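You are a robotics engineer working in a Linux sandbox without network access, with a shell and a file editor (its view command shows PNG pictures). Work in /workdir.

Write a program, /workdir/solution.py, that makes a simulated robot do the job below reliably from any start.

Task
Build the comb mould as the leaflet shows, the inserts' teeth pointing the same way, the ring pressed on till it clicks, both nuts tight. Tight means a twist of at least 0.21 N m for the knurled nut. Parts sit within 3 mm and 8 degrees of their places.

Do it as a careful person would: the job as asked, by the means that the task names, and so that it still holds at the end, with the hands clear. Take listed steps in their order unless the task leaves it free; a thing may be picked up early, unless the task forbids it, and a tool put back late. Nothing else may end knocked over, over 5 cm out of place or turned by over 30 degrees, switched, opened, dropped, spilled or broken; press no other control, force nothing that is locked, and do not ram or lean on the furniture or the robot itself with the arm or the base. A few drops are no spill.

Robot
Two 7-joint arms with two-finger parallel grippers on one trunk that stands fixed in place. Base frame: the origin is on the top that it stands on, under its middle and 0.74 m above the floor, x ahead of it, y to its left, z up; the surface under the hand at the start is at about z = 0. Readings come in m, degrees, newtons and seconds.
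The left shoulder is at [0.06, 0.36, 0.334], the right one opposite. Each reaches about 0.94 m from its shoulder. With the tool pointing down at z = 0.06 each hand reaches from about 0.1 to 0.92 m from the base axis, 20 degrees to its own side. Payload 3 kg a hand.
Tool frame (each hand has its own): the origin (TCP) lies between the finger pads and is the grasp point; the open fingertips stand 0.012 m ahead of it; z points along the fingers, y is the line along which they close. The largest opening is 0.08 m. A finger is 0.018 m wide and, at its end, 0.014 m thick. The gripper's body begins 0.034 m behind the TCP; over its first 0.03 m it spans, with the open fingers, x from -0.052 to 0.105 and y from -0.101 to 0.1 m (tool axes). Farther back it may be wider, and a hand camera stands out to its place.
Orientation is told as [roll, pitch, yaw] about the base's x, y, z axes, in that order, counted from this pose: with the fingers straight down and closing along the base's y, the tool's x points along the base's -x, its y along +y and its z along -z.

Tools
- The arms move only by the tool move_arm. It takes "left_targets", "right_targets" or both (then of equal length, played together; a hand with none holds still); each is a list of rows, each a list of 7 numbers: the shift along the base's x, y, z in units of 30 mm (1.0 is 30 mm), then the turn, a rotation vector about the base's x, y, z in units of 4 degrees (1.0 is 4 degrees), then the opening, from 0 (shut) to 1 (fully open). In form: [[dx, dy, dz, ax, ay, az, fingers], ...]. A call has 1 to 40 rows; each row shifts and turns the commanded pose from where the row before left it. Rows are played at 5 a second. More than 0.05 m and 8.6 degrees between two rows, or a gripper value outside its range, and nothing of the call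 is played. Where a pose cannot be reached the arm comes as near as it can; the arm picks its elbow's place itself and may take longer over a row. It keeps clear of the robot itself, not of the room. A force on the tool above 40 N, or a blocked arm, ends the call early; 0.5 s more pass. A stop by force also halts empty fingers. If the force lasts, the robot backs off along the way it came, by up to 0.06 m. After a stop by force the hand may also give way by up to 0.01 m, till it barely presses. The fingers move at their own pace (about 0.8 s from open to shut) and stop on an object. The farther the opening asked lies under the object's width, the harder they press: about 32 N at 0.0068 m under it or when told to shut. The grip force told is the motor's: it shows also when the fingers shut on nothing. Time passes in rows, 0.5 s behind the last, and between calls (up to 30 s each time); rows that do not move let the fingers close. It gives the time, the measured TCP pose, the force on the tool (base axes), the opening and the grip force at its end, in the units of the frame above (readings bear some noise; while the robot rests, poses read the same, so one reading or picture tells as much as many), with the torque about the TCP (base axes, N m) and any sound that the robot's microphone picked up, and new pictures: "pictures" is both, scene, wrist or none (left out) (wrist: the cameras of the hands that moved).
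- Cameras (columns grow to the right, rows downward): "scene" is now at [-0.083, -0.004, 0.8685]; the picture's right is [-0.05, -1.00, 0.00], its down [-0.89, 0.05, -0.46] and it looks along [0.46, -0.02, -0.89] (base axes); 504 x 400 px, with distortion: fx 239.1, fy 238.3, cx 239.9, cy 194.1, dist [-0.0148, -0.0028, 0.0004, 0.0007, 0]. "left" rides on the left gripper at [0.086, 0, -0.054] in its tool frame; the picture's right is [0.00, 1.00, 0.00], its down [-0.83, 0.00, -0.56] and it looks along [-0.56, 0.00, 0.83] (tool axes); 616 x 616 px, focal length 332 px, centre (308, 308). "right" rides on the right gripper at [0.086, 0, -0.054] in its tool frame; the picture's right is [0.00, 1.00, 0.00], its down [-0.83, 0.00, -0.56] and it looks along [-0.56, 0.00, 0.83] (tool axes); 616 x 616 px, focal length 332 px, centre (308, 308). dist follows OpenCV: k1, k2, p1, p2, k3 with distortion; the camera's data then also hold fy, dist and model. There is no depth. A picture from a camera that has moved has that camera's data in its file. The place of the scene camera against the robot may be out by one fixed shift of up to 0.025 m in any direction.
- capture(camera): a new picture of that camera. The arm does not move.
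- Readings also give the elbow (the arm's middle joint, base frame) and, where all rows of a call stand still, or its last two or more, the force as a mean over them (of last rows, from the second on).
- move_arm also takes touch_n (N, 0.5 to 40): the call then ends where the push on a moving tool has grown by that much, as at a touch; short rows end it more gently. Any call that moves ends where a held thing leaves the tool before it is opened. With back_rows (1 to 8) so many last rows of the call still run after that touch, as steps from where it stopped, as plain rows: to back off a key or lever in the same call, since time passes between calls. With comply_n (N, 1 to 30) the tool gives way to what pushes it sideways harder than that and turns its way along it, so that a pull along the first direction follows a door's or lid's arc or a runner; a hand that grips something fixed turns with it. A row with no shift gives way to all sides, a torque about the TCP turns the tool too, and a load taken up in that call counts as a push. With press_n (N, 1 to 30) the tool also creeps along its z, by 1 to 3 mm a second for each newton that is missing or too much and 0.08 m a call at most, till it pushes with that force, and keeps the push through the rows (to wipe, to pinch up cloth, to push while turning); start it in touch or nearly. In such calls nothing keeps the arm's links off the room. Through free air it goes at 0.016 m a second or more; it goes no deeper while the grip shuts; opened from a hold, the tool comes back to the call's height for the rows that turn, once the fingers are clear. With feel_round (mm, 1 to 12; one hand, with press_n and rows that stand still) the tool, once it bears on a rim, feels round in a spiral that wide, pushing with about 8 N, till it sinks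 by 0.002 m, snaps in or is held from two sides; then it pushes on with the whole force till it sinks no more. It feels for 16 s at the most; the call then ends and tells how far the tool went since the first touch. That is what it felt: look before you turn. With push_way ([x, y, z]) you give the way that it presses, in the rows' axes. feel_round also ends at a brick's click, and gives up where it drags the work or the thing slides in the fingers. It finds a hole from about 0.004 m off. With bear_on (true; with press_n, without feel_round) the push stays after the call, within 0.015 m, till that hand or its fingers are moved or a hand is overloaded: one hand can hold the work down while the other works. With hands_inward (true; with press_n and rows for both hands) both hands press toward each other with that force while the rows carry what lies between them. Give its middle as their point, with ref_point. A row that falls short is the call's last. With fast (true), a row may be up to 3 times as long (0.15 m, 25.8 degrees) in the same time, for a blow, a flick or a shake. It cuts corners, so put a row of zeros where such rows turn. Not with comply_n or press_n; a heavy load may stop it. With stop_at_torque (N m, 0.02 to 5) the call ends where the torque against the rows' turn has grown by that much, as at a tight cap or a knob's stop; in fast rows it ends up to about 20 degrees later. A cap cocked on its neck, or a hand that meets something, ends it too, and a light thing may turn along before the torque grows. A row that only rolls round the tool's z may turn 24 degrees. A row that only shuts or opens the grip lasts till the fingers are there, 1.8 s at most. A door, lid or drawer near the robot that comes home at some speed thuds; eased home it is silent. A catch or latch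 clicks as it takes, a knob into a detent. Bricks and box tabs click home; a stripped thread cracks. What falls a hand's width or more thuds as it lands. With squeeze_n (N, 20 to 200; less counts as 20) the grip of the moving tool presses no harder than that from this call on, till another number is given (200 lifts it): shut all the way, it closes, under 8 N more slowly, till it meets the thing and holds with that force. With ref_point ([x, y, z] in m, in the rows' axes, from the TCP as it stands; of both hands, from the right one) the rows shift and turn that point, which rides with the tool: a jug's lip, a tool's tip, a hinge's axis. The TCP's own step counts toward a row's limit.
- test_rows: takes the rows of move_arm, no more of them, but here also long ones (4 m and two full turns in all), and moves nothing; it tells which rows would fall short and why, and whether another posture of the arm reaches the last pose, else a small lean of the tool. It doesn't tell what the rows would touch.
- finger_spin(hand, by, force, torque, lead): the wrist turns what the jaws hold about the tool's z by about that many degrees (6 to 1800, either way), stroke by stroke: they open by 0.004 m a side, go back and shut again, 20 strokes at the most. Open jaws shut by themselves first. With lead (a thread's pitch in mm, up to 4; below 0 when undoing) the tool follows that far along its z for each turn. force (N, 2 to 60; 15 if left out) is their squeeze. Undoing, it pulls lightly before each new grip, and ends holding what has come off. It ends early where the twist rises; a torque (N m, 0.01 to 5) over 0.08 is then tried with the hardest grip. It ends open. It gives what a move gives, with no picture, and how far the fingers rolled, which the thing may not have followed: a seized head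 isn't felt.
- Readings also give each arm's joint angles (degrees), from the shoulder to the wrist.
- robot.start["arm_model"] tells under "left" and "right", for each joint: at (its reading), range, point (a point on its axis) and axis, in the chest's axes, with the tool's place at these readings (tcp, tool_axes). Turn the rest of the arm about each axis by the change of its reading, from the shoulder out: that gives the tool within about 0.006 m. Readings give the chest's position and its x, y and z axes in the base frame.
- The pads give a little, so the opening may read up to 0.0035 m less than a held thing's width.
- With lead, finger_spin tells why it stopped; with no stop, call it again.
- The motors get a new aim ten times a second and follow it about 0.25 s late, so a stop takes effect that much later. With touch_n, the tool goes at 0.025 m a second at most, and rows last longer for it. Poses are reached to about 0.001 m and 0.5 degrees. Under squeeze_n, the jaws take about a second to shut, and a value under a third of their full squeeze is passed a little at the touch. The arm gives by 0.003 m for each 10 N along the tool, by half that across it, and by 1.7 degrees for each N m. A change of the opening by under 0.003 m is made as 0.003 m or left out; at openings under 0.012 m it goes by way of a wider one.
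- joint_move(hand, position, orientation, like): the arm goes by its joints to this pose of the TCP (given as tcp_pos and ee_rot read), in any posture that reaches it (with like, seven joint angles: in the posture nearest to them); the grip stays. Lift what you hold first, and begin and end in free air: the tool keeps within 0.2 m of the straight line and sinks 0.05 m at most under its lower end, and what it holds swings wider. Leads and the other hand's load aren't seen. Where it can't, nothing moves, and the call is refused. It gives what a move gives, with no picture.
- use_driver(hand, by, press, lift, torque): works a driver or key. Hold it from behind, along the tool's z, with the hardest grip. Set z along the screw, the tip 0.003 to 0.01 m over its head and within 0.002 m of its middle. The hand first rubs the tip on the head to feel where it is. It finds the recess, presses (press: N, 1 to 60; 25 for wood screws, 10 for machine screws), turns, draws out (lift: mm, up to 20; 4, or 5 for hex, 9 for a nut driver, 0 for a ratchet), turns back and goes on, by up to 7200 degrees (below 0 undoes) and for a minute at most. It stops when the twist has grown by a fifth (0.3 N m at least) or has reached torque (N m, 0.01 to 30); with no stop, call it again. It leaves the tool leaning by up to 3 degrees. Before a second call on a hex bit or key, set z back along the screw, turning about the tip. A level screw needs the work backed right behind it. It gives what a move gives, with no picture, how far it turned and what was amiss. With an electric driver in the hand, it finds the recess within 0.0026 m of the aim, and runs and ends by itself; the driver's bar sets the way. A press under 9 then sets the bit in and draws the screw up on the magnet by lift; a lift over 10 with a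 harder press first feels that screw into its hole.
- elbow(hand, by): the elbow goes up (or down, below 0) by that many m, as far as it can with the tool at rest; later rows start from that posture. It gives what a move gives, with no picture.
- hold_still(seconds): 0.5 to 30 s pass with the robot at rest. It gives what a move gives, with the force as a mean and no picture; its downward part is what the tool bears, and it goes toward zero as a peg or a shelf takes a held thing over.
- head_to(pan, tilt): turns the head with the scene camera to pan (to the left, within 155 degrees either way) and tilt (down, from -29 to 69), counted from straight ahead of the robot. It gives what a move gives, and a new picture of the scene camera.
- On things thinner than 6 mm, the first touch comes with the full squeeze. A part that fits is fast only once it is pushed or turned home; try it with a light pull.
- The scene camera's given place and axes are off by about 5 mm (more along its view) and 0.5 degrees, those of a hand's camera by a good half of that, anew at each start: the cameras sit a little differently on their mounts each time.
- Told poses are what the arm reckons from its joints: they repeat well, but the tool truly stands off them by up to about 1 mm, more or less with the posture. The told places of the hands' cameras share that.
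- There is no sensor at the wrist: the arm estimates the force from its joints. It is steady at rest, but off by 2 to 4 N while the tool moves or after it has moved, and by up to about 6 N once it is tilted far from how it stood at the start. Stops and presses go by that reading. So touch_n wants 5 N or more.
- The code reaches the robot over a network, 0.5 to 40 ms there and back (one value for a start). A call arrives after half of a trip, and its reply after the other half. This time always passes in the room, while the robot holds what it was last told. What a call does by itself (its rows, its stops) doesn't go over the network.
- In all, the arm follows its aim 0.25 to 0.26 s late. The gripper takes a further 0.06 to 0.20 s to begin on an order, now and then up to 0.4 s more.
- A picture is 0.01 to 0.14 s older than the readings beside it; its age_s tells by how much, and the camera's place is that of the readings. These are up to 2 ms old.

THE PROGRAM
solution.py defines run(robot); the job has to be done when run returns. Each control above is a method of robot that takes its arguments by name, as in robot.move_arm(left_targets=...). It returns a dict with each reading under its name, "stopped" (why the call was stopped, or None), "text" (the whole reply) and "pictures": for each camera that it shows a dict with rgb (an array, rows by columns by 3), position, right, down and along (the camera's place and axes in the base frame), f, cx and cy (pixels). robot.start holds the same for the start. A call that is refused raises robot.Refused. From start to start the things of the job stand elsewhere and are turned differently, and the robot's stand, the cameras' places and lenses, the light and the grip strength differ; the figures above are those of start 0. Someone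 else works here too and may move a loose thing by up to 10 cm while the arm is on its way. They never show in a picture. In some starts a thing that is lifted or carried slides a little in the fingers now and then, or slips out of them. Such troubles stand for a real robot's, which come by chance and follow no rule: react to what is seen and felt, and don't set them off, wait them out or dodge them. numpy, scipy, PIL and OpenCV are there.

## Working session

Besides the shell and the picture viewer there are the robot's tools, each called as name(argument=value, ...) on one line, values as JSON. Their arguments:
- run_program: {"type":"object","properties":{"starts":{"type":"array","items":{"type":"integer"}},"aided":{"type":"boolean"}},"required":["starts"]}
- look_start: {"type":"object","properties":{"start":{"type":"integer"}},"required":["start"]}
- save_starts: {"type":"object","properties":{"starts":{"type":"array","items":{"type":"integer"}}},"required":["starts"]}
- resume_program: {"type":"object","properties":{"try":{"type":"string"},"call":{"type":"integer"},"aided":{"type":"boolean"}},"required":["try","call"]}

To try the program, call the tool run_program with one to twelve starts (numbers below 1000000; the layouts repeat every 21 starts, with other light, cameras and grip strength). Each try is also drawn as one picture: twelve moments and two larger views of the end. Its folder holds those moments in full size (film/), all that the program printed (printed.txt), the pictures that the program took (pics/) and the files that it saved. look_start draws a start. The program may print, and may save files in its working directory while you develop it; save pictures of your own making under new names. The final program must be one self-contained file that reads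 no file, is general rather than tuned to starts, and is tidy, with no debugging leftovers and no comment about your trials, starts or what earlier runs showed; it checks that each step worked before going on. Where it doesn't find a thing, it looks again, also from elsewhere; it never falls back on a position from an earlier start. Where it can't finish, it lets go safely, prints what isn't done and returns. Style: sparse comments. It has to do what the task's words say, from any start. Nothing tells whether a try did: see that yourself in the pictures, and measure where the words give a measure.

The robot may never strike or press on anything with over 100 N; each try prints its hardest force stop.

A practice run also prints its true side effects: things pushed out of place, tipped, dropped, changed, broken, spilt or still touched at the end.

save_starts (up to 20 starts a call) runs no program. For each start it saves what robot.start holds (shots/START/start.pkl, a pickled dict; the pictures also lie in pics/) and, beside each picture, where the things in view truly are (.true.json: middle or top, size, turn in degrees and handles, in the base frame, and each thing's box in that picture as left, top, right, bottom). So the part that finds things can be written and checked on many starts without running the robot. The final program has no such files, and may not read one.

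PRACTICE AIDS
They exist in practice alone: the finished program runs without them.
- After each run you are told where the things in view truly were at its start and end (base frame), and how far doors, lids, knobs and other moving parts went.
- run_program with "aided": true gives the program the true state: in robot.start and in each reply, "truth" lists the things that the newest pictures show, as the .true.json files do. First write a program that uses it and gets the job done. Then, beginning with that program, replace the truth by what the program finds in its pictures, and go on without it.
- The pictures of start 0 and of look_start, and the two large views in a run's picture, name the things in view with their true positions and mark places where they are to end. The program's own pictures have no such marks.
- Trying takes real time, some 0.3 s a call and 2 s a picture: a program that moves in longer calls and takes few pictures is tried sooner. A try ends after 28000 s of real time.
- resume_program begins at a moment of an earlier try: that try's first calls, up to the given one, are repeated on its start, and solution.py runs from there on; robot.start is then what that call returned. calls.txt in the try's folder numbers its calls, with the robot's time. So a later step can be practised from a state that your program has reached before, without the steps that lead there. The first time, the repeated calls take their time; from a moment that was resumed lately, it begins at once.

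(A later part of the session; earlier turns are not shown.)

```bash
cd /workdir; wc -l src/* tools/* exp/*; ls runs
```

```text
    87 src/a_geom.py
   169 src/b_shapes.py
   248 src/c_vision.py
   204 src/d_find.py
   247 src/e_arm.py
   323 src/f_cell.py
   199 src/g_plan.py
    96 src/h_work.py
   312 src/i_do.py
    31 tools/base.py
     5 tools/build.py
    61 tools/dev.py
     4 tools/ed.py
    11 tools/fake.py
    19 tools/layouts.py
     1 tools/plan_all.sh
    23 tools/plot.py
    31 tools/rect.py
     9 tools/resume.py
    26 tools/show.py
    13 tools/t_arm.py
    14 tools/t_bench.py
    18 tools/t_fit.py
    10 tools/t_map.py
    15 tools/t_margin.py
    32 tools/t_plan.py
    15 tools/t_plate.py
    15 tools/t_post.py
    17 tools/t_ref.py
    26 tools/t_rz.py
    13 tools/t_why.py
     7 tools/truth.py
    81 exp/debug.py
    26 exp/margin.py
    17 exp/refuse.py
    19 exp/survey.py
  2444 total
003_start15
004_start2
005_start2
006_start2
007_start0
008_start2
009_start0
009_start13
010_start12
011_start12
012_start12
013_start12
014_start4
015_start4
016_start0
016_start1
016_start3
016_start5
017_start5
018_start5
019_start1
```

```bash
cd /workdir; cat src/a_geom.py src/b_shapes.py
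```

```text
"""Builds the comb mould: finds the parts with the cameras and stacks them in the leaflet's order."""
import copy
import heapq
import itertools
from collections import namedtuple

import cv2
import numpy as np
from scipy import fft, ndimage
from scipy.linalg import block_diag
from scipy.spatial.transform import Rotation

MM = 1e-3
HANDS = ("left", "right")
UPRIGHT = np.eye(4)
DOWN = np.diag([-1.0, 1.0, -1.0, 1.0])


# ---------------------------------------------------------------- geometry

def shift(x=0.0, y=0.0, z=0.0):
    T = np.eye(4)
    T[:3, 3] = x, y, z
    return T


def turn(x=0.0, y=0.0, z=0.0):
    T = np.eye(4)
    T[:3, :3] = Rotation.from_rotvec([x, y, z], degrees=True).as_matrix()
    return T


def planar(x, y, yaw=0.0, z=0.0):
    return shift(x, y, z) @ turn(z=yaw)


def up(pose, height):
    return shift(z=height) @ pose


def nudge(v):
    """The pose change for three shifts (m) and a rotation vector (rad)."""
    return shift(*v[:3]) @ turn(*np.degrees(v[3:6]))


def inv(T):
    return np.linalg.inv(T)


def apply(T, points):
    return points @ np.swapaxes(T[..., :3, :3], -1, -2) + T[..., None, :3, 3]


def yaw_of(T):
    return np.degrees(np.arctan2(T[1, 0], T[0, 0]))


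def tilt_of(T):
    return np.degrees(np.arccos(np.clip(T[2, 2], -1, 1)))


def rotvec_of(T):
    return Rotation.from_matrix(T[..., :3, :3]).as_rotvec()


def flat(T, z=0.0):
    return planar(T[0, 3], T[1, 3], yaw_of(T), z)


def gap(A, B):
    return float(np.hypot(*(A[:2, 3] - B[:2, 3])))


def wrap(angle, period=360.0):
    return (angle + period / 2) % period - period / 2


def unit(v):
    return v / (np.linalg.norm(v, axis=-1, keepdims=True) + 1e-12)


def grid(*axes):
    return np.stack(np.meshgrid(*axes, indexing="ij"), -1).reshape(-1, len(axes))


def span(a, b, step):
    return np.linspace(a, b, int(np.ceil(np.linalg.norm(np.subtract(b, a)) / step)) + 1)


# ---------------------------------------------------------------- shapes

X, Y, Z = np.eye(3)
CORNERS = grid(*[(-1, 1)] * 3)


def compass(count):
    angles = np.linspace(0, 2 * np.pi, count, endpoint=False)
    return np.column_stack([np.cos(angles), np.sin(angles), 0 * angles])


class Shape:
    """Edges to match in pictures and boxes that take up room; sizes are given in mm.

    An edge point's row holds its place, its tangent, the normals of the two faces that meet there,
    the radius of the rod whose side it is, and its weight. The tilts are those at which the shape can rest.
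    """

    def __init__(self, length, width, height, period=180.0, step=1.5, tilts=(0, 90, 180)):
        self.size = np.array([length, width, height]) * MM
        self.period, self.step, self.tilts = period, step, tilts
        self.round = period == 0
        self.rows, self.boxes = np.zeros((0, 14)), np.zeros((0, 6))
        self.grooves = None

    def edge(self, points, tangents, facing=Z, beside=None, radius=0.0, weight=1.0):
        columns = (points * MM, tangents, facing, facing if beside is None else beside, [radius * MM], [weight])
        rows = [np.broadcast_to(c, (len(points), np.shape(c)[-1])) for c in columns]
        self.rows = np.vstack([self.rows, np.hstack(rows)])
        return self

    def line(self, a, b, **how):
        return self.edge(span(a, b, self.step), unit(np.subtract(b, a)), **how)

    def frame(self, length, width, z, facing=Z, rim=False, corner=3, at=0):
        for out, reach, side in ((X, length, width), (-X, length, width), (Y, width, length), (-Y, width, length)):
            middle, half = out * reach / 2 + (at, 0, z), np.cross(Z, out) * (side / 2 - corner)
            self.line(middle - half, middle + half, facing=facing, beside=out if rim else None)
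        return self

    def circle(self, diameter, z, at=((0, 0),), facing=Z, rim=False, **how):
        out = compass(max(16, int(np.pi * diameter)))
        for x, y in at:
            self.edge(out * diameter / 2 + (x, y, z), np.cross(Z, out), facing, out if rim else None, **how)
        return self

    def bore(self, diameter, high, at=((0, 0),)):
        return self.circle(diameter, high, at).circle(diameter, 0, at, -Z)

    def box(self, length, width, low, high, at=((0, 0),)):
        for x, y in at:
            box = np.array([x, y, (low + high) / 2, length / 2, width / 2, (high - low) / 2])
            self.boxes = np.vstack([self.boxes, box * MM])
        return self

    def slab(self, length, width, height):
        self.box(length, width, 0, height).frame(length, width, height, rim=True).frame(length, width, 0, -Z, True)
        for x, y in grid((-1, 1), (-1, 1)):
            corner = np.array([x * length / 2, y * width / 2, 0])
            self.line(corner + 3 * Z, corner + (height - 3) * Z, facing=x * X, beside=y * Y)
        return self

    def rod(self, diameter, low, high, at=((0, 0),), weight=1.0):
        for (x, y), side in itertools.product(at, (-1, 1)):
            self.line((x, y, low + 1), (x, y, high - 1.5), facing=0 * Z, radius=side * diameter / 2, weight=weight)
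        return self.box(diameter, diameter, low, high, at)

    def rims(self, diameter, low, high):
        return self.circle(diameter, high, rim=True).circle(diameter, low, facing=-Z, rim=True)

    def coil_end(self, diameter, wire, z, facing):
        """A ring of round wire, of which the outline shows."""
        self.circle(diameter, z, facing=facing, rim=True, radius=-facing[2] * wire / 2)
        return self.circle(diameter, z, facing=facing, radius=facing[2] * wire / 2)

    def hull(self):
        outward = CORNERS if not self.round else np.vstack([compass(24) + Z, compass(24) - Z])
        return np.vstack([box[:3] + outward * box[3:] for box in self.boxes])

    def resting(self, rotation):
        """The stance in which the shape, turned like that, rests on a level surface."""
        points = apply(rotation, self.hull())
        middle = (points.min(0) + points.max(0)) / 2
        return shift(-middle[0], -middle[1], -points[:, 2].min()) @ rotation

    def stances(self):
        turns = [turn(y=tilt) for tilt in self.tilts] + [turn(x=90)] * (not self.round)
        return [self.resting(rotation) for rotation in turns]


def pair(x, y=0):
    return (-x, -y), (x, y)


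INSERT_FACE = grid(np.arange(-23.5, 24, 0.7), np.arange(-17.5, 18, 1.4), [14]) * MM


def comb_insert(side, teeth):
    """Half of the comb: the teeth point along -y and the spine is closed towards side * x."""
    s = Shape(50, 38, 14, period=360, step=1.0).slab(49.8, 38, 14)
    s.line((side * 17, 14.5, 14), (-side * 23, 14.5, 14)).line((side * 21, 7, 14), (side * 21, 11, 14))
    for x, width in teeth:
        for e in (-1, 1):
            s.edge(span((x + e * width / 2, 4, 14), (x + e * width / 3, -14, 14), 3), Y, weight=0.3)
    x, y, _ = INSERT_FACE.T / MM
    in_tooth = np.any([np.abs(x - middle) < width / 2 for middle, width in teeth], 0) & (y > -15) & (y < 6)
    s.grooves = in_tooth | ((np.abs(y - 10.3) < 4.2) & (side * x < 21))
    return s


STUD, RETURN_PIN, EJECTOR_PIN = 66, 38, 16
SHAPES = {
    "base": Shape(190, 90, 97, step=2.0).box(190, 90, 0, 16).frame(189.2, 89.2, 15.3, corner=5)
    .rod(7.8, 16, 97, pair(STUD)).circle(5.8, 97, pair(STUD)).circle(4, 25, pair(0, 15))
    .circle(3, 23, pair(STUD, 19) + pair(STUD, -19)).box(5, 35, 16, 23, pair(STUD) + ((0, 0),)),
    "spacer": Shape(24, 56, 32, tilts=(0, 90)).slab(24, 56, 32).bore(9.2, 32).bore(6.1, 32, pair(0, 19)),
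    "ejector": Shape(100, 50, 48).slab(100, 50, 10).bore(6.8, 10, pair(0, 15)).circle(6, 39, pair(RETURN_PIN))
    .rod(7.9, 10, 39, pair(RETURN_PIN), 0.5).rod(4.8, 10, 48, pair(EJECTOR_PIN), 0.5),
    "spring": Shape(16, 16, 22, 0, tilts=(0, 90)).rod(15.5, 0, 22, weight=0.5)
    .coil_end(12.6, 3.2, 20.4, Z).coil_end(12.6, 3.2, 1.6, -Z),
    "cavity": Shape(160, 56, 16, step=2.0).slab(160, 56, 16).frame(101, 38.8, 16, corner=1).bore(8.8, 16, pair(STUD))
    .bore(9.4, 10, pair(RETURN_PIN)).bore(6.2, 10, pair(EJECTOR_PIN)),
    "brass": comb_insert(-1, [(-12.5 + 6.96 * i, 2.8) for i in range(6)]),
    "copper": comb_insert(1, [(-22.45 + 3.61 * i, 1.4) for i in range(12)]),
    "bush": Shape(16, 16, 14, 0, tilts=(0, 90)).rod(15.9, 0, 14).rims(16, 1, 13).bore(13.8, 14).bore(8.6, 14),
    "top": Shape(160, 56, 20, step=2.0).slab(160, 56, 20).bore(16.8, 20, pair(STUD)).circle(12.8, 20),
    "sprue": Shape(22, 22, 23, 0, tilts=(0, 63, 90, 129, 180)).rod(22, 11, 19).rims(22, 11, 18).rod(11, 0, 11)
    .circle(10.5, 0, facing=-Z, rim=True).box(14, 14, 19, 23).circle(14, 22.7, rim=True).circle(2.1, 21, weight=0.5),
    "ring": Shape(42, 42, 12, 0).rod(42, 0, 12).rims(41.4, 0.2, 11.7).circle(15.3, 12).circle(23, 0, facing=-Z),
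    "nut": Shape(30, 30, 16, 0).rod(29.6, 5, 16).rims(29.7, 4.8, 16).bore(8.5, 16).box(20, 20, 0, 5)
    .circle(20, 0, facing=-Z, rim=True),
    "stand": Shape(36, 36, 14, 90).slab(36, 36, 14).circle(14, 14),
}


def leaflet_point(u, v):
    """A place on the leaflet's face in mm: u to the right of its middle, v up from its foot."""
    return np.array([u, -93 + 0.472 * v, 3 + 0.882 * v])


def leaflet_shape():
    s = Shape(420, 193, 265, period=360, step=10)
    for left, right, low, high in ((-210, 210, 0, 297), (48, 193, 11, 82)):
        corners = [leaflet_point(*c) for c in ((left, low), (right, low), (right, high), (left, high))]
        for a, b in zip(corners, np.roll(corners, 1, 0)):
            s.line(a, b, facing=(0, -0.882, 0.472))
    for v in range(0, 297, 33):
        _, y, z = leaflet_point(0, v + 33)
        s.box(420, 93 - y, z - 29, z, [(0, (93 + y) / 2 + 2)])
    return s


def tape_shape():
    s = Shape(792, 292, 0, step=8)
    for x, less in itertools.product((-252, 252), (0, 24)):
        s.frame(288 - less, 292 - less, 0, corner=12, at=x)
    return s


def fingers_shape():
    """The edges of the open fingers that their own camera sees, in the tool frame."""
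    s = Shape(18, 120, 40, period=360, step=1.0)
    ends = (((9, 49.1, -4), (9, 49.1, 9)), ((9, 54.1, -4), (9, 54.1, 9)), ((9, 41, 10.1), (9, 53, 10.1)),
            ((9, 48.6, -6), (9, 57, -19)), ((9, 56, -6), (9, 61, -13.2)), ((8, 48, -5.2), (-8, 48, -5.2)))
    for side, line in itertools.product((-1, 1), ends):
        s.line(*np.multiply(line, (1, side, 1)) - (0, 0, 0.8), facing=X)
    return s
```

```bash
cd /workdir; cat src/c_vision.py src/d_find.py
```

```text
# ---------------------------------------------------------------- pictures

class Thing:
    """A part or a fixture. Its stance tells how it lies on its footing, the level frame under its middle."""

    def __init__(self, kind, pose, shape=None, stance=UPRIGHT):
        self.kind, self.pose, self.shape, self.stance = kind, pose, shape or SHAPES[kind], stance
        self.seated = self.lost = False

    @property
    def footing(self):
        return self.pose @ inv(self.stance)

    @property
    def extent(self):
        return np.abs(self.stance[:3, :3]) @ self.shape.size

    @property
    def upright(self):
        return self.stance[2, 2] > 0.99

    @property
    def spins(self):
        return self.shape.round and abs(self.stance[2, 2]) > 0.99

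    def bottom(self, pose=None):
        return apply(self.pose if pose is None else pose, self.shape.hull())[:, 2].min()

    def level(self):
        self.pose = flat(self.footing, self.footing[2, 3]) @ self.stance

    def blocks(self):
        return [(self.pose @ shift(*b[:3]), b[3:]) for b in self.shape.boxes]


def behind(points, camera, half):
    """Which points a box around the origin hides from the camera."""
    with np.errstate(all="ignore"):
        t0, t1 = (-half - points) / (camera - points), (half - points) / (camera - points)
    enter, leave = np.minimum(t0, t1).max(1), np.maximum(t0, t1).min(1)
    return (enter < leave) & (leave > 0.01) & (enter < 1)


class Eye:
    """How a camera truly sits against its told place."""

    def __init__(self):
        self.error, self.sighted = np.zeros(6), np.zeros(6)

    def sight(self, views):
        self.error[:3] -= finger_offset(views) @ views[0].mount[:3, :3]
        self.sighted = self.error.copy()


class View:
    def __init__(self, picture, eye, mount=None, opening=0.08):
        self.eye, self.mount = eye, mount
        self.told = np.eye(4)
        axes = np.array([picture[k] for k in ("right", "down", "along")]).T
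        self.told[:3, :3] = Rotation.from_matrix(axes).as_matrix()
        self.told[:3, 3] = picture["position"]
        self.focal = np.array([picture["f"], picture.get("fy", picture["f"])])
        self.middle = np.array([picture["cx"], picture["cy"]]) - 0.5
        self.radial = picture.get("dist", [0, 0])[:2]
        self.rgb = np.ascontiguousarray(picture["rgb"], np.uint8)
        self.tool = None if mount is None else self.told @ inv(mount)
        self.blind = [] if mount is None else [(self.tool @ T, half) for T, half in hand_boxes(opening)[:5]]
        self.cached_field = None

    @property
    def pose(self):
        return self.told @ nudge(self.eye.error)

    def project(self, points):
        pose = self.pose
        c = (points - pose[:3, 3]) @ pose[:3, :3]
        uv = c[..., :2] / np.maximum(c[..., 2:], 1e-3)
        r2 = np.minimum((uv ** 2).sum(-1, keepdims=True), 3.0)
        return uv * (1 + self.radial[0] * r2 + self.radial[1] * r2 ** 2) * self.focal + self.middle

    def inside(self, uv, border=5):
        return ((uv > border) & (uv < np.array(self.rgb.shape[1::-1]) - 1 - border)).all(-1)

    def sample(self, uv, image=None):
        image = self.rgb.astype(np.float32) if image is None else image
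        flat_uv = np.clip(uv.reshape(-1, 2), -9, 9999).astype(np.float32)
        count = len(flat_uv)
        padded = np.resize(flat_uv, (count // 1024 + 1, 1024, 2))
        out = cv2.remap(image, padded, None, cv2.INTER_LINEAR)
        return out.reshape(padded.size // 2, -1)[:count].reshape(*uv.shape[:-1], -1)

    def sees(self, points, blocks=()):
        """Which points lie in the picture with neither the hand nor a block before them."""
        seen = self.inside(self.project(points))
        camera = self.pose[:3, 3]
        for T, half in [*self.blind, *blocks]:
            seen[seen] = ~behind((points[seen] - T[:3, 3]) @ T[:3, :3], (camera - T[:3, 3]) @ T[:3, :3], half)
        return seen

    @property
    def field(self):
        if self.cached_field is None:
            self.cached_field = direction_field(self.rgb, 1.0)
        return self.cached_field


def direction_field(image, blur):
    """Edge direction as a doubled-angle vector that is about 1 long on any clear edge."""
    level = cv2.GaussianBlur(np.log(image.astype(np.float32) + 20), (0, 0), 0.7)
    gu, gv = (cv2.Sobel(level, cv2.CV_32F, *d, scale=1 / 8) for d in ((1, 0), (0, 1)))
    tensor = np.dstack([(gu * gu - gv * gv).sum(2), 2 * (gu * gv).sum(2), (gu * gu + gv * gv).sum(2)])
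    tensor = cv2.GaussianBlur(tensor, (0, 0), blur)
    around = cv2.GaussianBlur(tensor[..., 2], (0, 0), 3 * blur)
    return tensor[..., :2] / (0.75 * tensor[..., 2] + 0.5 * around + 0.035 ** 2)[..., None]


def outline(view, thing, others=()):
    """The thing's edge points that the view can show: places and tangents in its own frame, weights."""
    rows, camera = thing.shape.rows, (inv(thing.pose) @ view.pose)[:3, 3]
    to_camera, tangents, normals = unit(camera - rows[:, :3]), rows[:, 3:6], rows[:, 6:12].reshape(-1, 2, 3)
    points = rows[:, :3] + rows[:, 12:13] * unit(np.cross(tangents, to_camera))
    rod = ~normals.any((1, 2))
    seen = np.where(rod, np.abs(to_camera[:, 2]) < 0.97, (normals @ to_camera[..., None]).max((1, 2)) > 0.12)
    for box in thing.shape.boxes:
        apart = seen & (np.abs(rows[:, :3] - box[:3]) > box[3:] + 0.6 * MM).any(1)
        half = box[3:] * ((0.87, 0.87, 1) if thing.shape.round else 1)
        seen[apart] = ~behind(points[apart] - box[:3], camera - box[:3], half)
    blocks = [b for o in others if o is not thing and gap(o.pose, thing.pose) < 0.4 for b in o.blocks()]
    seen[seen] = view.sees(apply(thing.pose, points[seen]), blocks)
    clear = rod | ((normals @ thing.pose[2, :3]).max(1) > 0.4)
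    return points[seen], tangents[seen], (rows[:, 13] * np.where(clear, 1.0, 0.3))[seen]


def image_edges(view, pose, points, tangents):
    uv = view.project(apply(pose, points))
    along = unit(view.project(apply(pose, points + tangents * 1e-4)) - uv)
    return uv, np.stack([-along[..., 1], along[..., 0]], -1)


def edge_scores(views, thing, poses, others=(), most=120):
    """How well the pictures' edge directions agree with the thing at each of the poses."""
    total, weights = np.zeros(len(poses)), 1e-9
    for view in views:
        points, tangents, weight = outline(view, thing, others)
        if len(points) < 8:
            continue
        pick = np.linspace(0, len(points) - 1, min(most, len(points))).astype(int)
        for start in range(0, len(poses), 2000):
            uv, n = image_edges(view, poses[start:start + 2000], points[pick], tangents[pick])
            f = view.sample(uv, view.field)
            match = f[..., 0] * (n[..., 0] ** 2 - n[..., 1] ** 2) + f[..., 1] * 2 * n[..., 0] * n[..., 1]
            total[start:start + 2000] += match @ weight[pick] * len(points) / len(pick)
        weights += weight.sum()
    return total / weights


def pose_grid(pose, reach, step, swing=0.0, turn_step=1.0):
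    offsets = np.arange(-round(reach / step), round(reach / step) + 1) * step
    turns = np.arange(-round(swing / turn_step), round(swing / turn_step) + 1) * turn_step
    return placed(pose, grid(offsets, offsets, turns))


def placed(frame, xy_yaw):
    T = np.tile(np.eye(4), (len(xy_yaw), 1, 1))
    T[:, :2, 3] = xy_yaw[:, :2]
    T[:, :3, :3] = Rotation.from_euler("z", xy_yaw[:, 2:], degrees=True).as_matrix()
    return frame @ T


def search(views, thing, reach, swing=0.0, others=()):
    """Moves the thing on its footing's plane to where it matches best."""
    distance = min(np.linalg.norm(v.pose[:3, 3] - thing.pose[:3, 3]) / v.focal[0] for v in views)
    step = max(2 * distance, reach / 15)
    turn_step = np.degrees(2 * step / np.hypot(*thing.extent[:2]))
    poses = pose_grid(thing.footing, reach, step, 0 if thing.spins else swing, turn_step) @ thing.stance
    scores = edge_scores(views, thing, poses, others)
    thing.pose = poses[scores.argmax()]
    return scores.max()


def find_edges(view, uv, normal, reach):
    """Offset along each normal to the nearest strong edge, its strength and which side is brighter."""
    s = np.arange(-reach - 2, reach + 2.1, 0.5)
    across = np.array([-1.2, 0, 1.2])[:, None, None, None] * (normal[:, ::-1] * (1, -1))[:, None]
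    profile = view.sample(uv[:, None] + s[:, None] * normal[:, None] + across).mean(0)
    slope = 2 * ndimage.gaussian_filter1d(profile, 1.2, axis=1, order=1)
    strength = np.linalg.norm(slope, axis=2)
    peak = (strength[:, 1:-1] > strength[:, :-2]) & (strength[:, 1:-1] >= strength[:, 2:]) & (abs(s[1:-1]) <= reach)
    k = (peak * np.sqrt(strength[:, 1:-1]) * np.exp(-(s[1:-1] / reach) ** 2)).argmax(1) + 1
    i = np.arange(len(uv))
    a, b, c = strength[i, k - 1], strength[i, k], strength[i, k + 1]
    offset = s[k] + 0.25 * (a - c) / np.minimum(a - 2 * b + c, -1e-6) * peak[i, k - 1]
    clear = peak[i, k - 1] * b / np.sqrt(profile[i, k].mean(1) + 20)
    return offset, clear, np.sign(slope[i, k].sum(1))


def sigma(xy, z, tilt, yaw):
    return np.array([xy * MM, xy * MM, z * MM, *np.radians([tilt, tilt, yaw])])


ON_BENCH, ON_MOULD = sigma(20, 0.4, 0.1, 10), sigma(20, 2, 3, 10)
EYE_SIGMA = sigma(0.3, 0.3, 0.3, 0.3)


def fit(views, things, others=(), spread=ON_BENCH, axes=UPRIGHT, eyes=(), reaches=(4, 3, 2, 2, 1.5, 1.5)):
    """Fits the poses, and the given eyes, to the pictures' edges; gives each thing's share of matched edge.

    The spread is how far a pose may be off at the outset, along and about the given axes.
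    """
    anchors = [t.pose for t in things]
    count = 6 * (len(things) + len(eyes))
    scales = [np.kron(np.eye(2), axes[:3, :3].T @ a[:3, :3]) / spread[:, None] for a in anchors]
    stiff = block_diag(*[s.T @ s for s in scales], *[np.diag(EYE_SIGMA ** -2)] * len(eyes))
    for reach in reaches:
        H, g, tally = np.zeros((count, count)), np.zeros(count), np.zeros((len(things), 2))
        for (k, thing), view in itertools.product(enumerate(things), views):
            points, tangents, weight = outline(view, thing, others)
            if len(points) < 8:
                continue
            uv, normal = image_edges(view, thing.pose, points, tangents)
            offset, clear, bright = find_edges(view, uv, normal, reach)
            good = clear ** 2 / (clear ** 2 + 0.4 ** 2)
            tally[k] += (weight * good) @ np.exp(-offset ** 2 / 2), weight.sum()
            to_camera = inv(view.pose) @ thing.pose
            c = apply(to_camera, points)
            pull = np.column_stack([normal, -(normal * c[:, :2]).sum(1) / c[:, 2]]) * view.focal[0] / c[:, 2:]
            own = pull @ to_camera[:3, :3]
            J, columns = [own, np.cross(points, own)], list(range(6 * k, 6 * k + 6))
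            if view.eye in eyes:
                J += [-pull, -np.cross(c, pull)]
                columns += list(6 * (len(things) + eyes.index(view.eye)) + np.arange(6))
            J = np.hstack(J)
            w = weight * good / (1 + (offset / (0.4 * reach)) ** 2) ** 2
            # Glare shifts all edges of a thing towards their dark side; that shift is solved for and dropped.
            glare = np.column_stack([J, offset]).T @ (w * bright)
            norm = w.sum() + 4
            H[np.ix_(columns, columns)] += J.T @ (J * w[:, None]) - np.outer(glare[:-1], glare[:-1]) / norm
            g[columns] += J.T @ (w * offset) - glare[:-1] * glare[-1] / norm
        off = [inv(a) @ t.pose for a, t in zip(anchors, things)]
        off = np.concatenate([np.r_[D[:3, 3], rotvec_of(D)] for D in off] + [e.error - e.sighted for e in eyes])
        steps = np.linalg.solve(H + stiff, g - stiff @ off).reshape(-1, 6)
        for thing, step in zip(things, steps):
            thing.pose = thing.pose @ nudge(step)
        for eye, step in zip(eyes, steps[len(things):]):
            eye.error = eye.error + step
    return tally[:, 0] / (tally[:, 1] + 5)


# ---------------------------------------------------------------- finding things

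FOUND, GROOVED = 0.5, 0.2


def plane(xs, ys, z):
    return np.dstack([*np.meshgrid(xs, ys, indexing="ij"), np.full((len(xs), len(ys)), z)])


def find_bench(view):
    """The frame between the two taped squares; its y runs towards the wall or away from it."""
    step = 4 * MM
    xs, ys = np.arange(-0.3, 1.3, step), np.arange(-0.8, 0.9, step)
    rgb = view.sample(view.project(plane(xs, ys, 0.0)))
    yellow = (rgb[..., :2].min(2) - rgb[..., 2]) / (rgb.mean(2) + 30)
    tape = np.clip(yellow - cv2.medianBlur(yellow, 5), -0.1, 0.25)
    tape = cv2.GaussianBlur(tape, (0, 0), 0.8)
    side = Shape(0, 0, 0, step=8).frame(280, 280, 0).rows[:, :3]
    lines = np.vstack([side + (x, 0, 0) for x in (-0.252, 0.252)])
    best = (-1, None)
    for yaw in np.arange(0, 180, 0.75):
        kernel = np.zeros((221, 221), np.float32)
        kernel[tuple((apply(turn(z=yaw), lines)[:, :2] / step + 110.5).astype(int).T)] = 1 / len(lines)
        scores = cv2.filter2D(tape, -1, kernel, borderType=cv2.BORDER_CONSTANT)
        i, j = np.unravel_index(scores.argmax(), scores.shape)
        best = max(best, (scores[i, j], planar(xs[i], ys[j], yaw)), key=lambda b: b[0])
    return best


def find_leaflet(view, bench):
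    """Match, the leaflet, and the bench frame turned so that its y runs towards the wall."""
    found = []
    for frame in (bench, bench @ turn(z=180)):
        leaflet = Thing("leaflet", frame @ shift(0, 0.27), leaflet_shape())
        places = grid(np.arange(-0.4, 0.4, 0.006), np.arange(0.15, 0.36, 0.006), np.arange(-15, 16, 1.5))
        poses = placed(frame, places)
        in_sight = view.inside(view.project(apply(poses, leaflet.shape.rows[::8, :3]))).mean(1)
        share = len(outline(view, leaflet)[0]) / len(leaflet.shape.rows)
        scores = edge_scores([view], leaflet, poses, most=90) * np.minimum(in_sight, share)
        leaflet.pose = poses[scores.argmax()]
        found.append((scores.max(), leaflet, frame))
    return max(found, key=lambda f: f[0])


def finger_offset(views):
    """Where a hand's open fingers show, against where they should, in the tool frame."""
    mean = copy.copy(views[0])
    mean.rgb = np.mean([v.rgb for v in views], 0).astype(np.uint8)
    mean.told, mean.blind, mean.cached_field = mean.mount, [], None
    fingers = Thing("fingers", np.eye(4), fingers_shape())
    for reach, step in ((12, 1.0), (1.2, 0.15)):
        offsets = grid(*[span(-reach, reach, step) * MM] * 3)
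        poses = np.tile(fingers.pose, (len(offsets), 1, 1))
        poses[:, :3, 3] += offsets
        fingers.pose = poses[edge_scores([mean], fingers, poses, most=70).argmax()]
    return fingers.pose[:3, 3]


def level_field(views, xs, ys, z, blocks):
    """The views' mean edge direction on a level plane, as complex numbers."""
    points, total, count = plane(xs, ys, z), 0, 0.7
    for view in views:
        coarse = points[::8, ::8].reshape(-1, 3)
        seen = view.sees(coarse, blocks) & (unit(view.pose[:3, 3] - coarse)[:, 2] > 0.5)
        seen = ndimage.binary_erosion(seen.reshape(points[::8, ::8].shape[:2]), border_value=1)
        weight = np.kron(seen, np.ones((8, 8), np.float32))[:len(xs), :len(ys)]
        field = np.zeros(weight.shape, np.complex64)
        for part in ndimage.find_objects(weight.astype(int)):
            f = direction_field(view.sample(view.project(points[part])), 1.0)
            field[part] = -f[..., 0] + 1j * f[..., 1]
        total, count = total + field * weight, count + weight
    return total / count


def upper_face(thing):
    """The edges of the thing's widest upper face on its footing: places, tangents and weights."""
    rows, stance = thing.shape.rows, thing.stance
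    rows = rows[(rows[:, 6:12].reshape(-1, 2, 3) @ stance[2, :3]).max(1) > 0.99]
    tangents = rows[:, 3:6] @ stance[:3, :3].T
    places = apply(stance, rows[:, :3]) + rows[:, 12:13] * np.cross(tangents, Z)
    widest = np.abs(places[:, 2] - places[np.hypot(*places.T[:2]).argmax(), 2]) < 1.2 * MM
    return places[widest], tangents[widest], rows[widest, 13] / rows[widest, 13].sum()


def face_poses(views, thing, spots, others, most):
    """Where, in the region of these spots on one level, the thing's upper face shows best."""
    places, tangents, weights = upper_face(thing)
    step, level = (1 if thing.shape.round else 2) * MM, spots[0, 2]
    half = int(np.hypot(*thing.extent[:2]) / 2 / step) + 2
    xs, ys = (np.arange(a.min() - 0.005 - half * step, a.max() + 0.005 + half * step, step) for a in spots.T[:2])
    size = [fft.next_fast_len(len(a)) for a in (xs, ys)]
    screens = [b for o in others if o.kind == "leaflet" for b in o.blocks()]
    spectrum = fft.fft2(level_field(views, xs, ys, level + places[0, 2], screens).astype(np.complex64), size)
    best, best_yaw = np.full(size, -1.0), np.zeros(size)
    for yaw in np.arange(0, 1 if thing.spins else thing.shape.period if thing.upright else 360, 80 / half):
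        kernel = np.zeros(size, np.complex64)
        np.add.at(kernel, tuple(np.round(apply(turn(z=yaw), places)[:, :2] / step).astype(int).T),
                  -(apply(turn(z=yaw), tangents) @ (1, 1j, 0)) ** 2 * weights)
        scores = fft.ifft2(spectrum * fft.fft2(kernel).conj()).real
        best_yaw[scores > best], best = yaw, np.maximum(best, scores)
    best = best[half:len(xs) - half, half:len(ys) - half]
    i, j = np.nonzero((best == ndimage.maximum_filter(best, half)) & (best > 0.1))
    order = np.argsort(-best[i, j])[:most]
    i, j = i[order] + half, j[order] + half
    return placed(shift(z=level), np.column_stack([xs[i], ys[j], best_yaw[i, j]])) @ thing.stance


def busy_spots(views, spots, others, most):
    """Those places near the spots, on their level and clear of the others, around which most edges run all ways."""
    low, high = spots.min(0), spots.max(0)
    spots = grid(span(low[0], high[0], 0.005), span(low[1], high[1], 0.005), [low[2]])
    blocks = [(T, half + (0.005, 0.005, 0)) for o in others for T, half in o.blocks()]
    points, total, count = spots + 0.008 * Z, 0, 0.7
    for view in views:
        mixed = cv2.GaussianBlur(np.linalg.norm(view.field, axis=2), (0, 0), 7) \
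            - np.linalg.norm(cv2.GaussianBlur(view.field, (0, 0), 7), axis=2)
        seen = view.sees(points, blocks) & (unit(view.pose[:3, 3] - points)[:, 2] > 0.5)
        total, count = total + view.sample(view.project(points), mixed)[:, 0] * seen, count + seen
    worth, chosen = total / count, []
    while len(chosen) < most and worth.max() > 0.02:
        chosen.append(spots[worth.argmax()])
        worth[np.linalg.norm(spots - chosen[-1], axis=1) < 0.018] = 0
    return chosen


def lying_pose(views, thing, spot, others):
    """Where near the spot a round thing on its side matches best."""
    thing.pose, tries = shift(*spot) @ thing.stance, []
    views = best_views(views, thing, others, 3)
    for yaw in range(0, 360 if 180 in thing.shape.tilts else 180, 15):
        footing = planar(*spot[:2], yaw, spot[2])
        thing.pose, poses = footing @ thing.stance, pose_grid(footing, 0.012, 0.0012) @ thing.stance
        scores = edge_scores(views, thing, poses, others, most=50)
        tries.append((scores.max(), poses[scores.argmax()]))
    return max(tries, key=lambda t: t[0])[1]


def best_views(views, thing, others, most=5):
    worth = [len(outline(v, thing, others)[0]) * (v.pose[2, 3] - thing.pose[2, 3])
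             / np.linalg.norm(v.pose[:3, 3] - thing.pose[:3, 3]) ** 2 for v in views]
    return [views[k] for k in np.argsort(worth)[::-1][:most] if worth[k] > 0.3 * max(worth)]


def groove_match(views, kind, pose):
    """How well the dark marks on an insert's face agree with this kind's grooves."""
    points, scores = apply(pose, INSERT_FACE), []
    for view in views:
        seen = view.sees(points)
        if seen.mean() > 0.6:
            light = np.log(view.sample(view.project(points[seen])).sum(1) + 30 + 1e-3 * points[seen, 0])
            scores.append(-np.corrcoef(light, SHAPES[kind].grooves[seen])[0, 1])
    return np.mean(scores or [0.0])


def read_insert(views, pose):
    return max(itertools.product(("brass", "copper"), (pose, pose @ turn(z=180))),
               key=lambda guess: groove_match(views, *guess))


def overlap(a, b):
    """Do the two stand on one level, with the middle of one lying on the other?"""
    return abs(a.footing[2, 3] - b.footing[2, 3]) < 0.008 and any(
        (np.abs((inv(s.footing) @ t.footing)[:2, 3]) < s.extent[:2] / 2 + 0.3 * t.extent[:2].min()).all()
        for s, t in ((a, b), (b, a)))


def confirm(views, thing, others, **how):
    """Fits the thing and rates the result; what is truly there gets more than FOUND."""
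    match = fit(views, [thing], others, **how)[0]
    return (match + edge_scores(views, thing, thing.pose[None], others)[0]) / 2


def rate(views, thing, others):
    """Fits and rates a guess at a thing; standing upright speaks for it."""
    views = [] if any(overlap(thing, o) for o in others) else best_views(views, thing, others)
    if not views:
        return 0.0
    rating = confirm(views, thing, others, spread=ON_BENCH if thing.footing[2, 3] < 0.005 else ON_MOULD)
    if thing.upright and thing.shape.grooves is not None:
        seen_as, thing.pose = read_insert(views, thing.pose)
        return rating + 0.2 if seen_as == thing.kind and groove_match(views, seen_as, thing.pose) > GROOVED else 0.0
    return rating + 0.05 * thing.upright * (rating > FOUND)


def recognise(views, kind, spots, others, stances=(UPRIGHT,), count=1):
    """The things of this kind, apart from the others, that rest among the spots in one of the stances."""
    found, levels = [], spots[:, 2].round(3)
    for level in np.unique(levels):
        here, busy = spots[levels == level], None
        most = min(len(here), count + 9)
        for stance in stances:
            guess = Thing(kind, stance, stance=stance)
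            if guess.shape.round and not guess.spins:
                busy = busy_spots(views, here, others, 2 * most) if busy is None else busy
                poses = [lying_pose(views, guess, spot, others) for spot in busy]
            else:
                poses = face_poses(views, guess, here, others, most)
            for thing in [Thing(kind, pose, stance=stance) for pose in poses]:
                found.append((rate(views, thing, others), thing))
    found.sort(key=lambda f: -f[0])
    note("recognise", kind, [(round(float(r), 2), int(tilt_of(t.stance)), (t.footing[:3, 3] * 1e3).astype(int).tolist()) for r, t in found[:count + 2]])
    return [thing for rating, thing in found[:count] if rating > FOUND]
```

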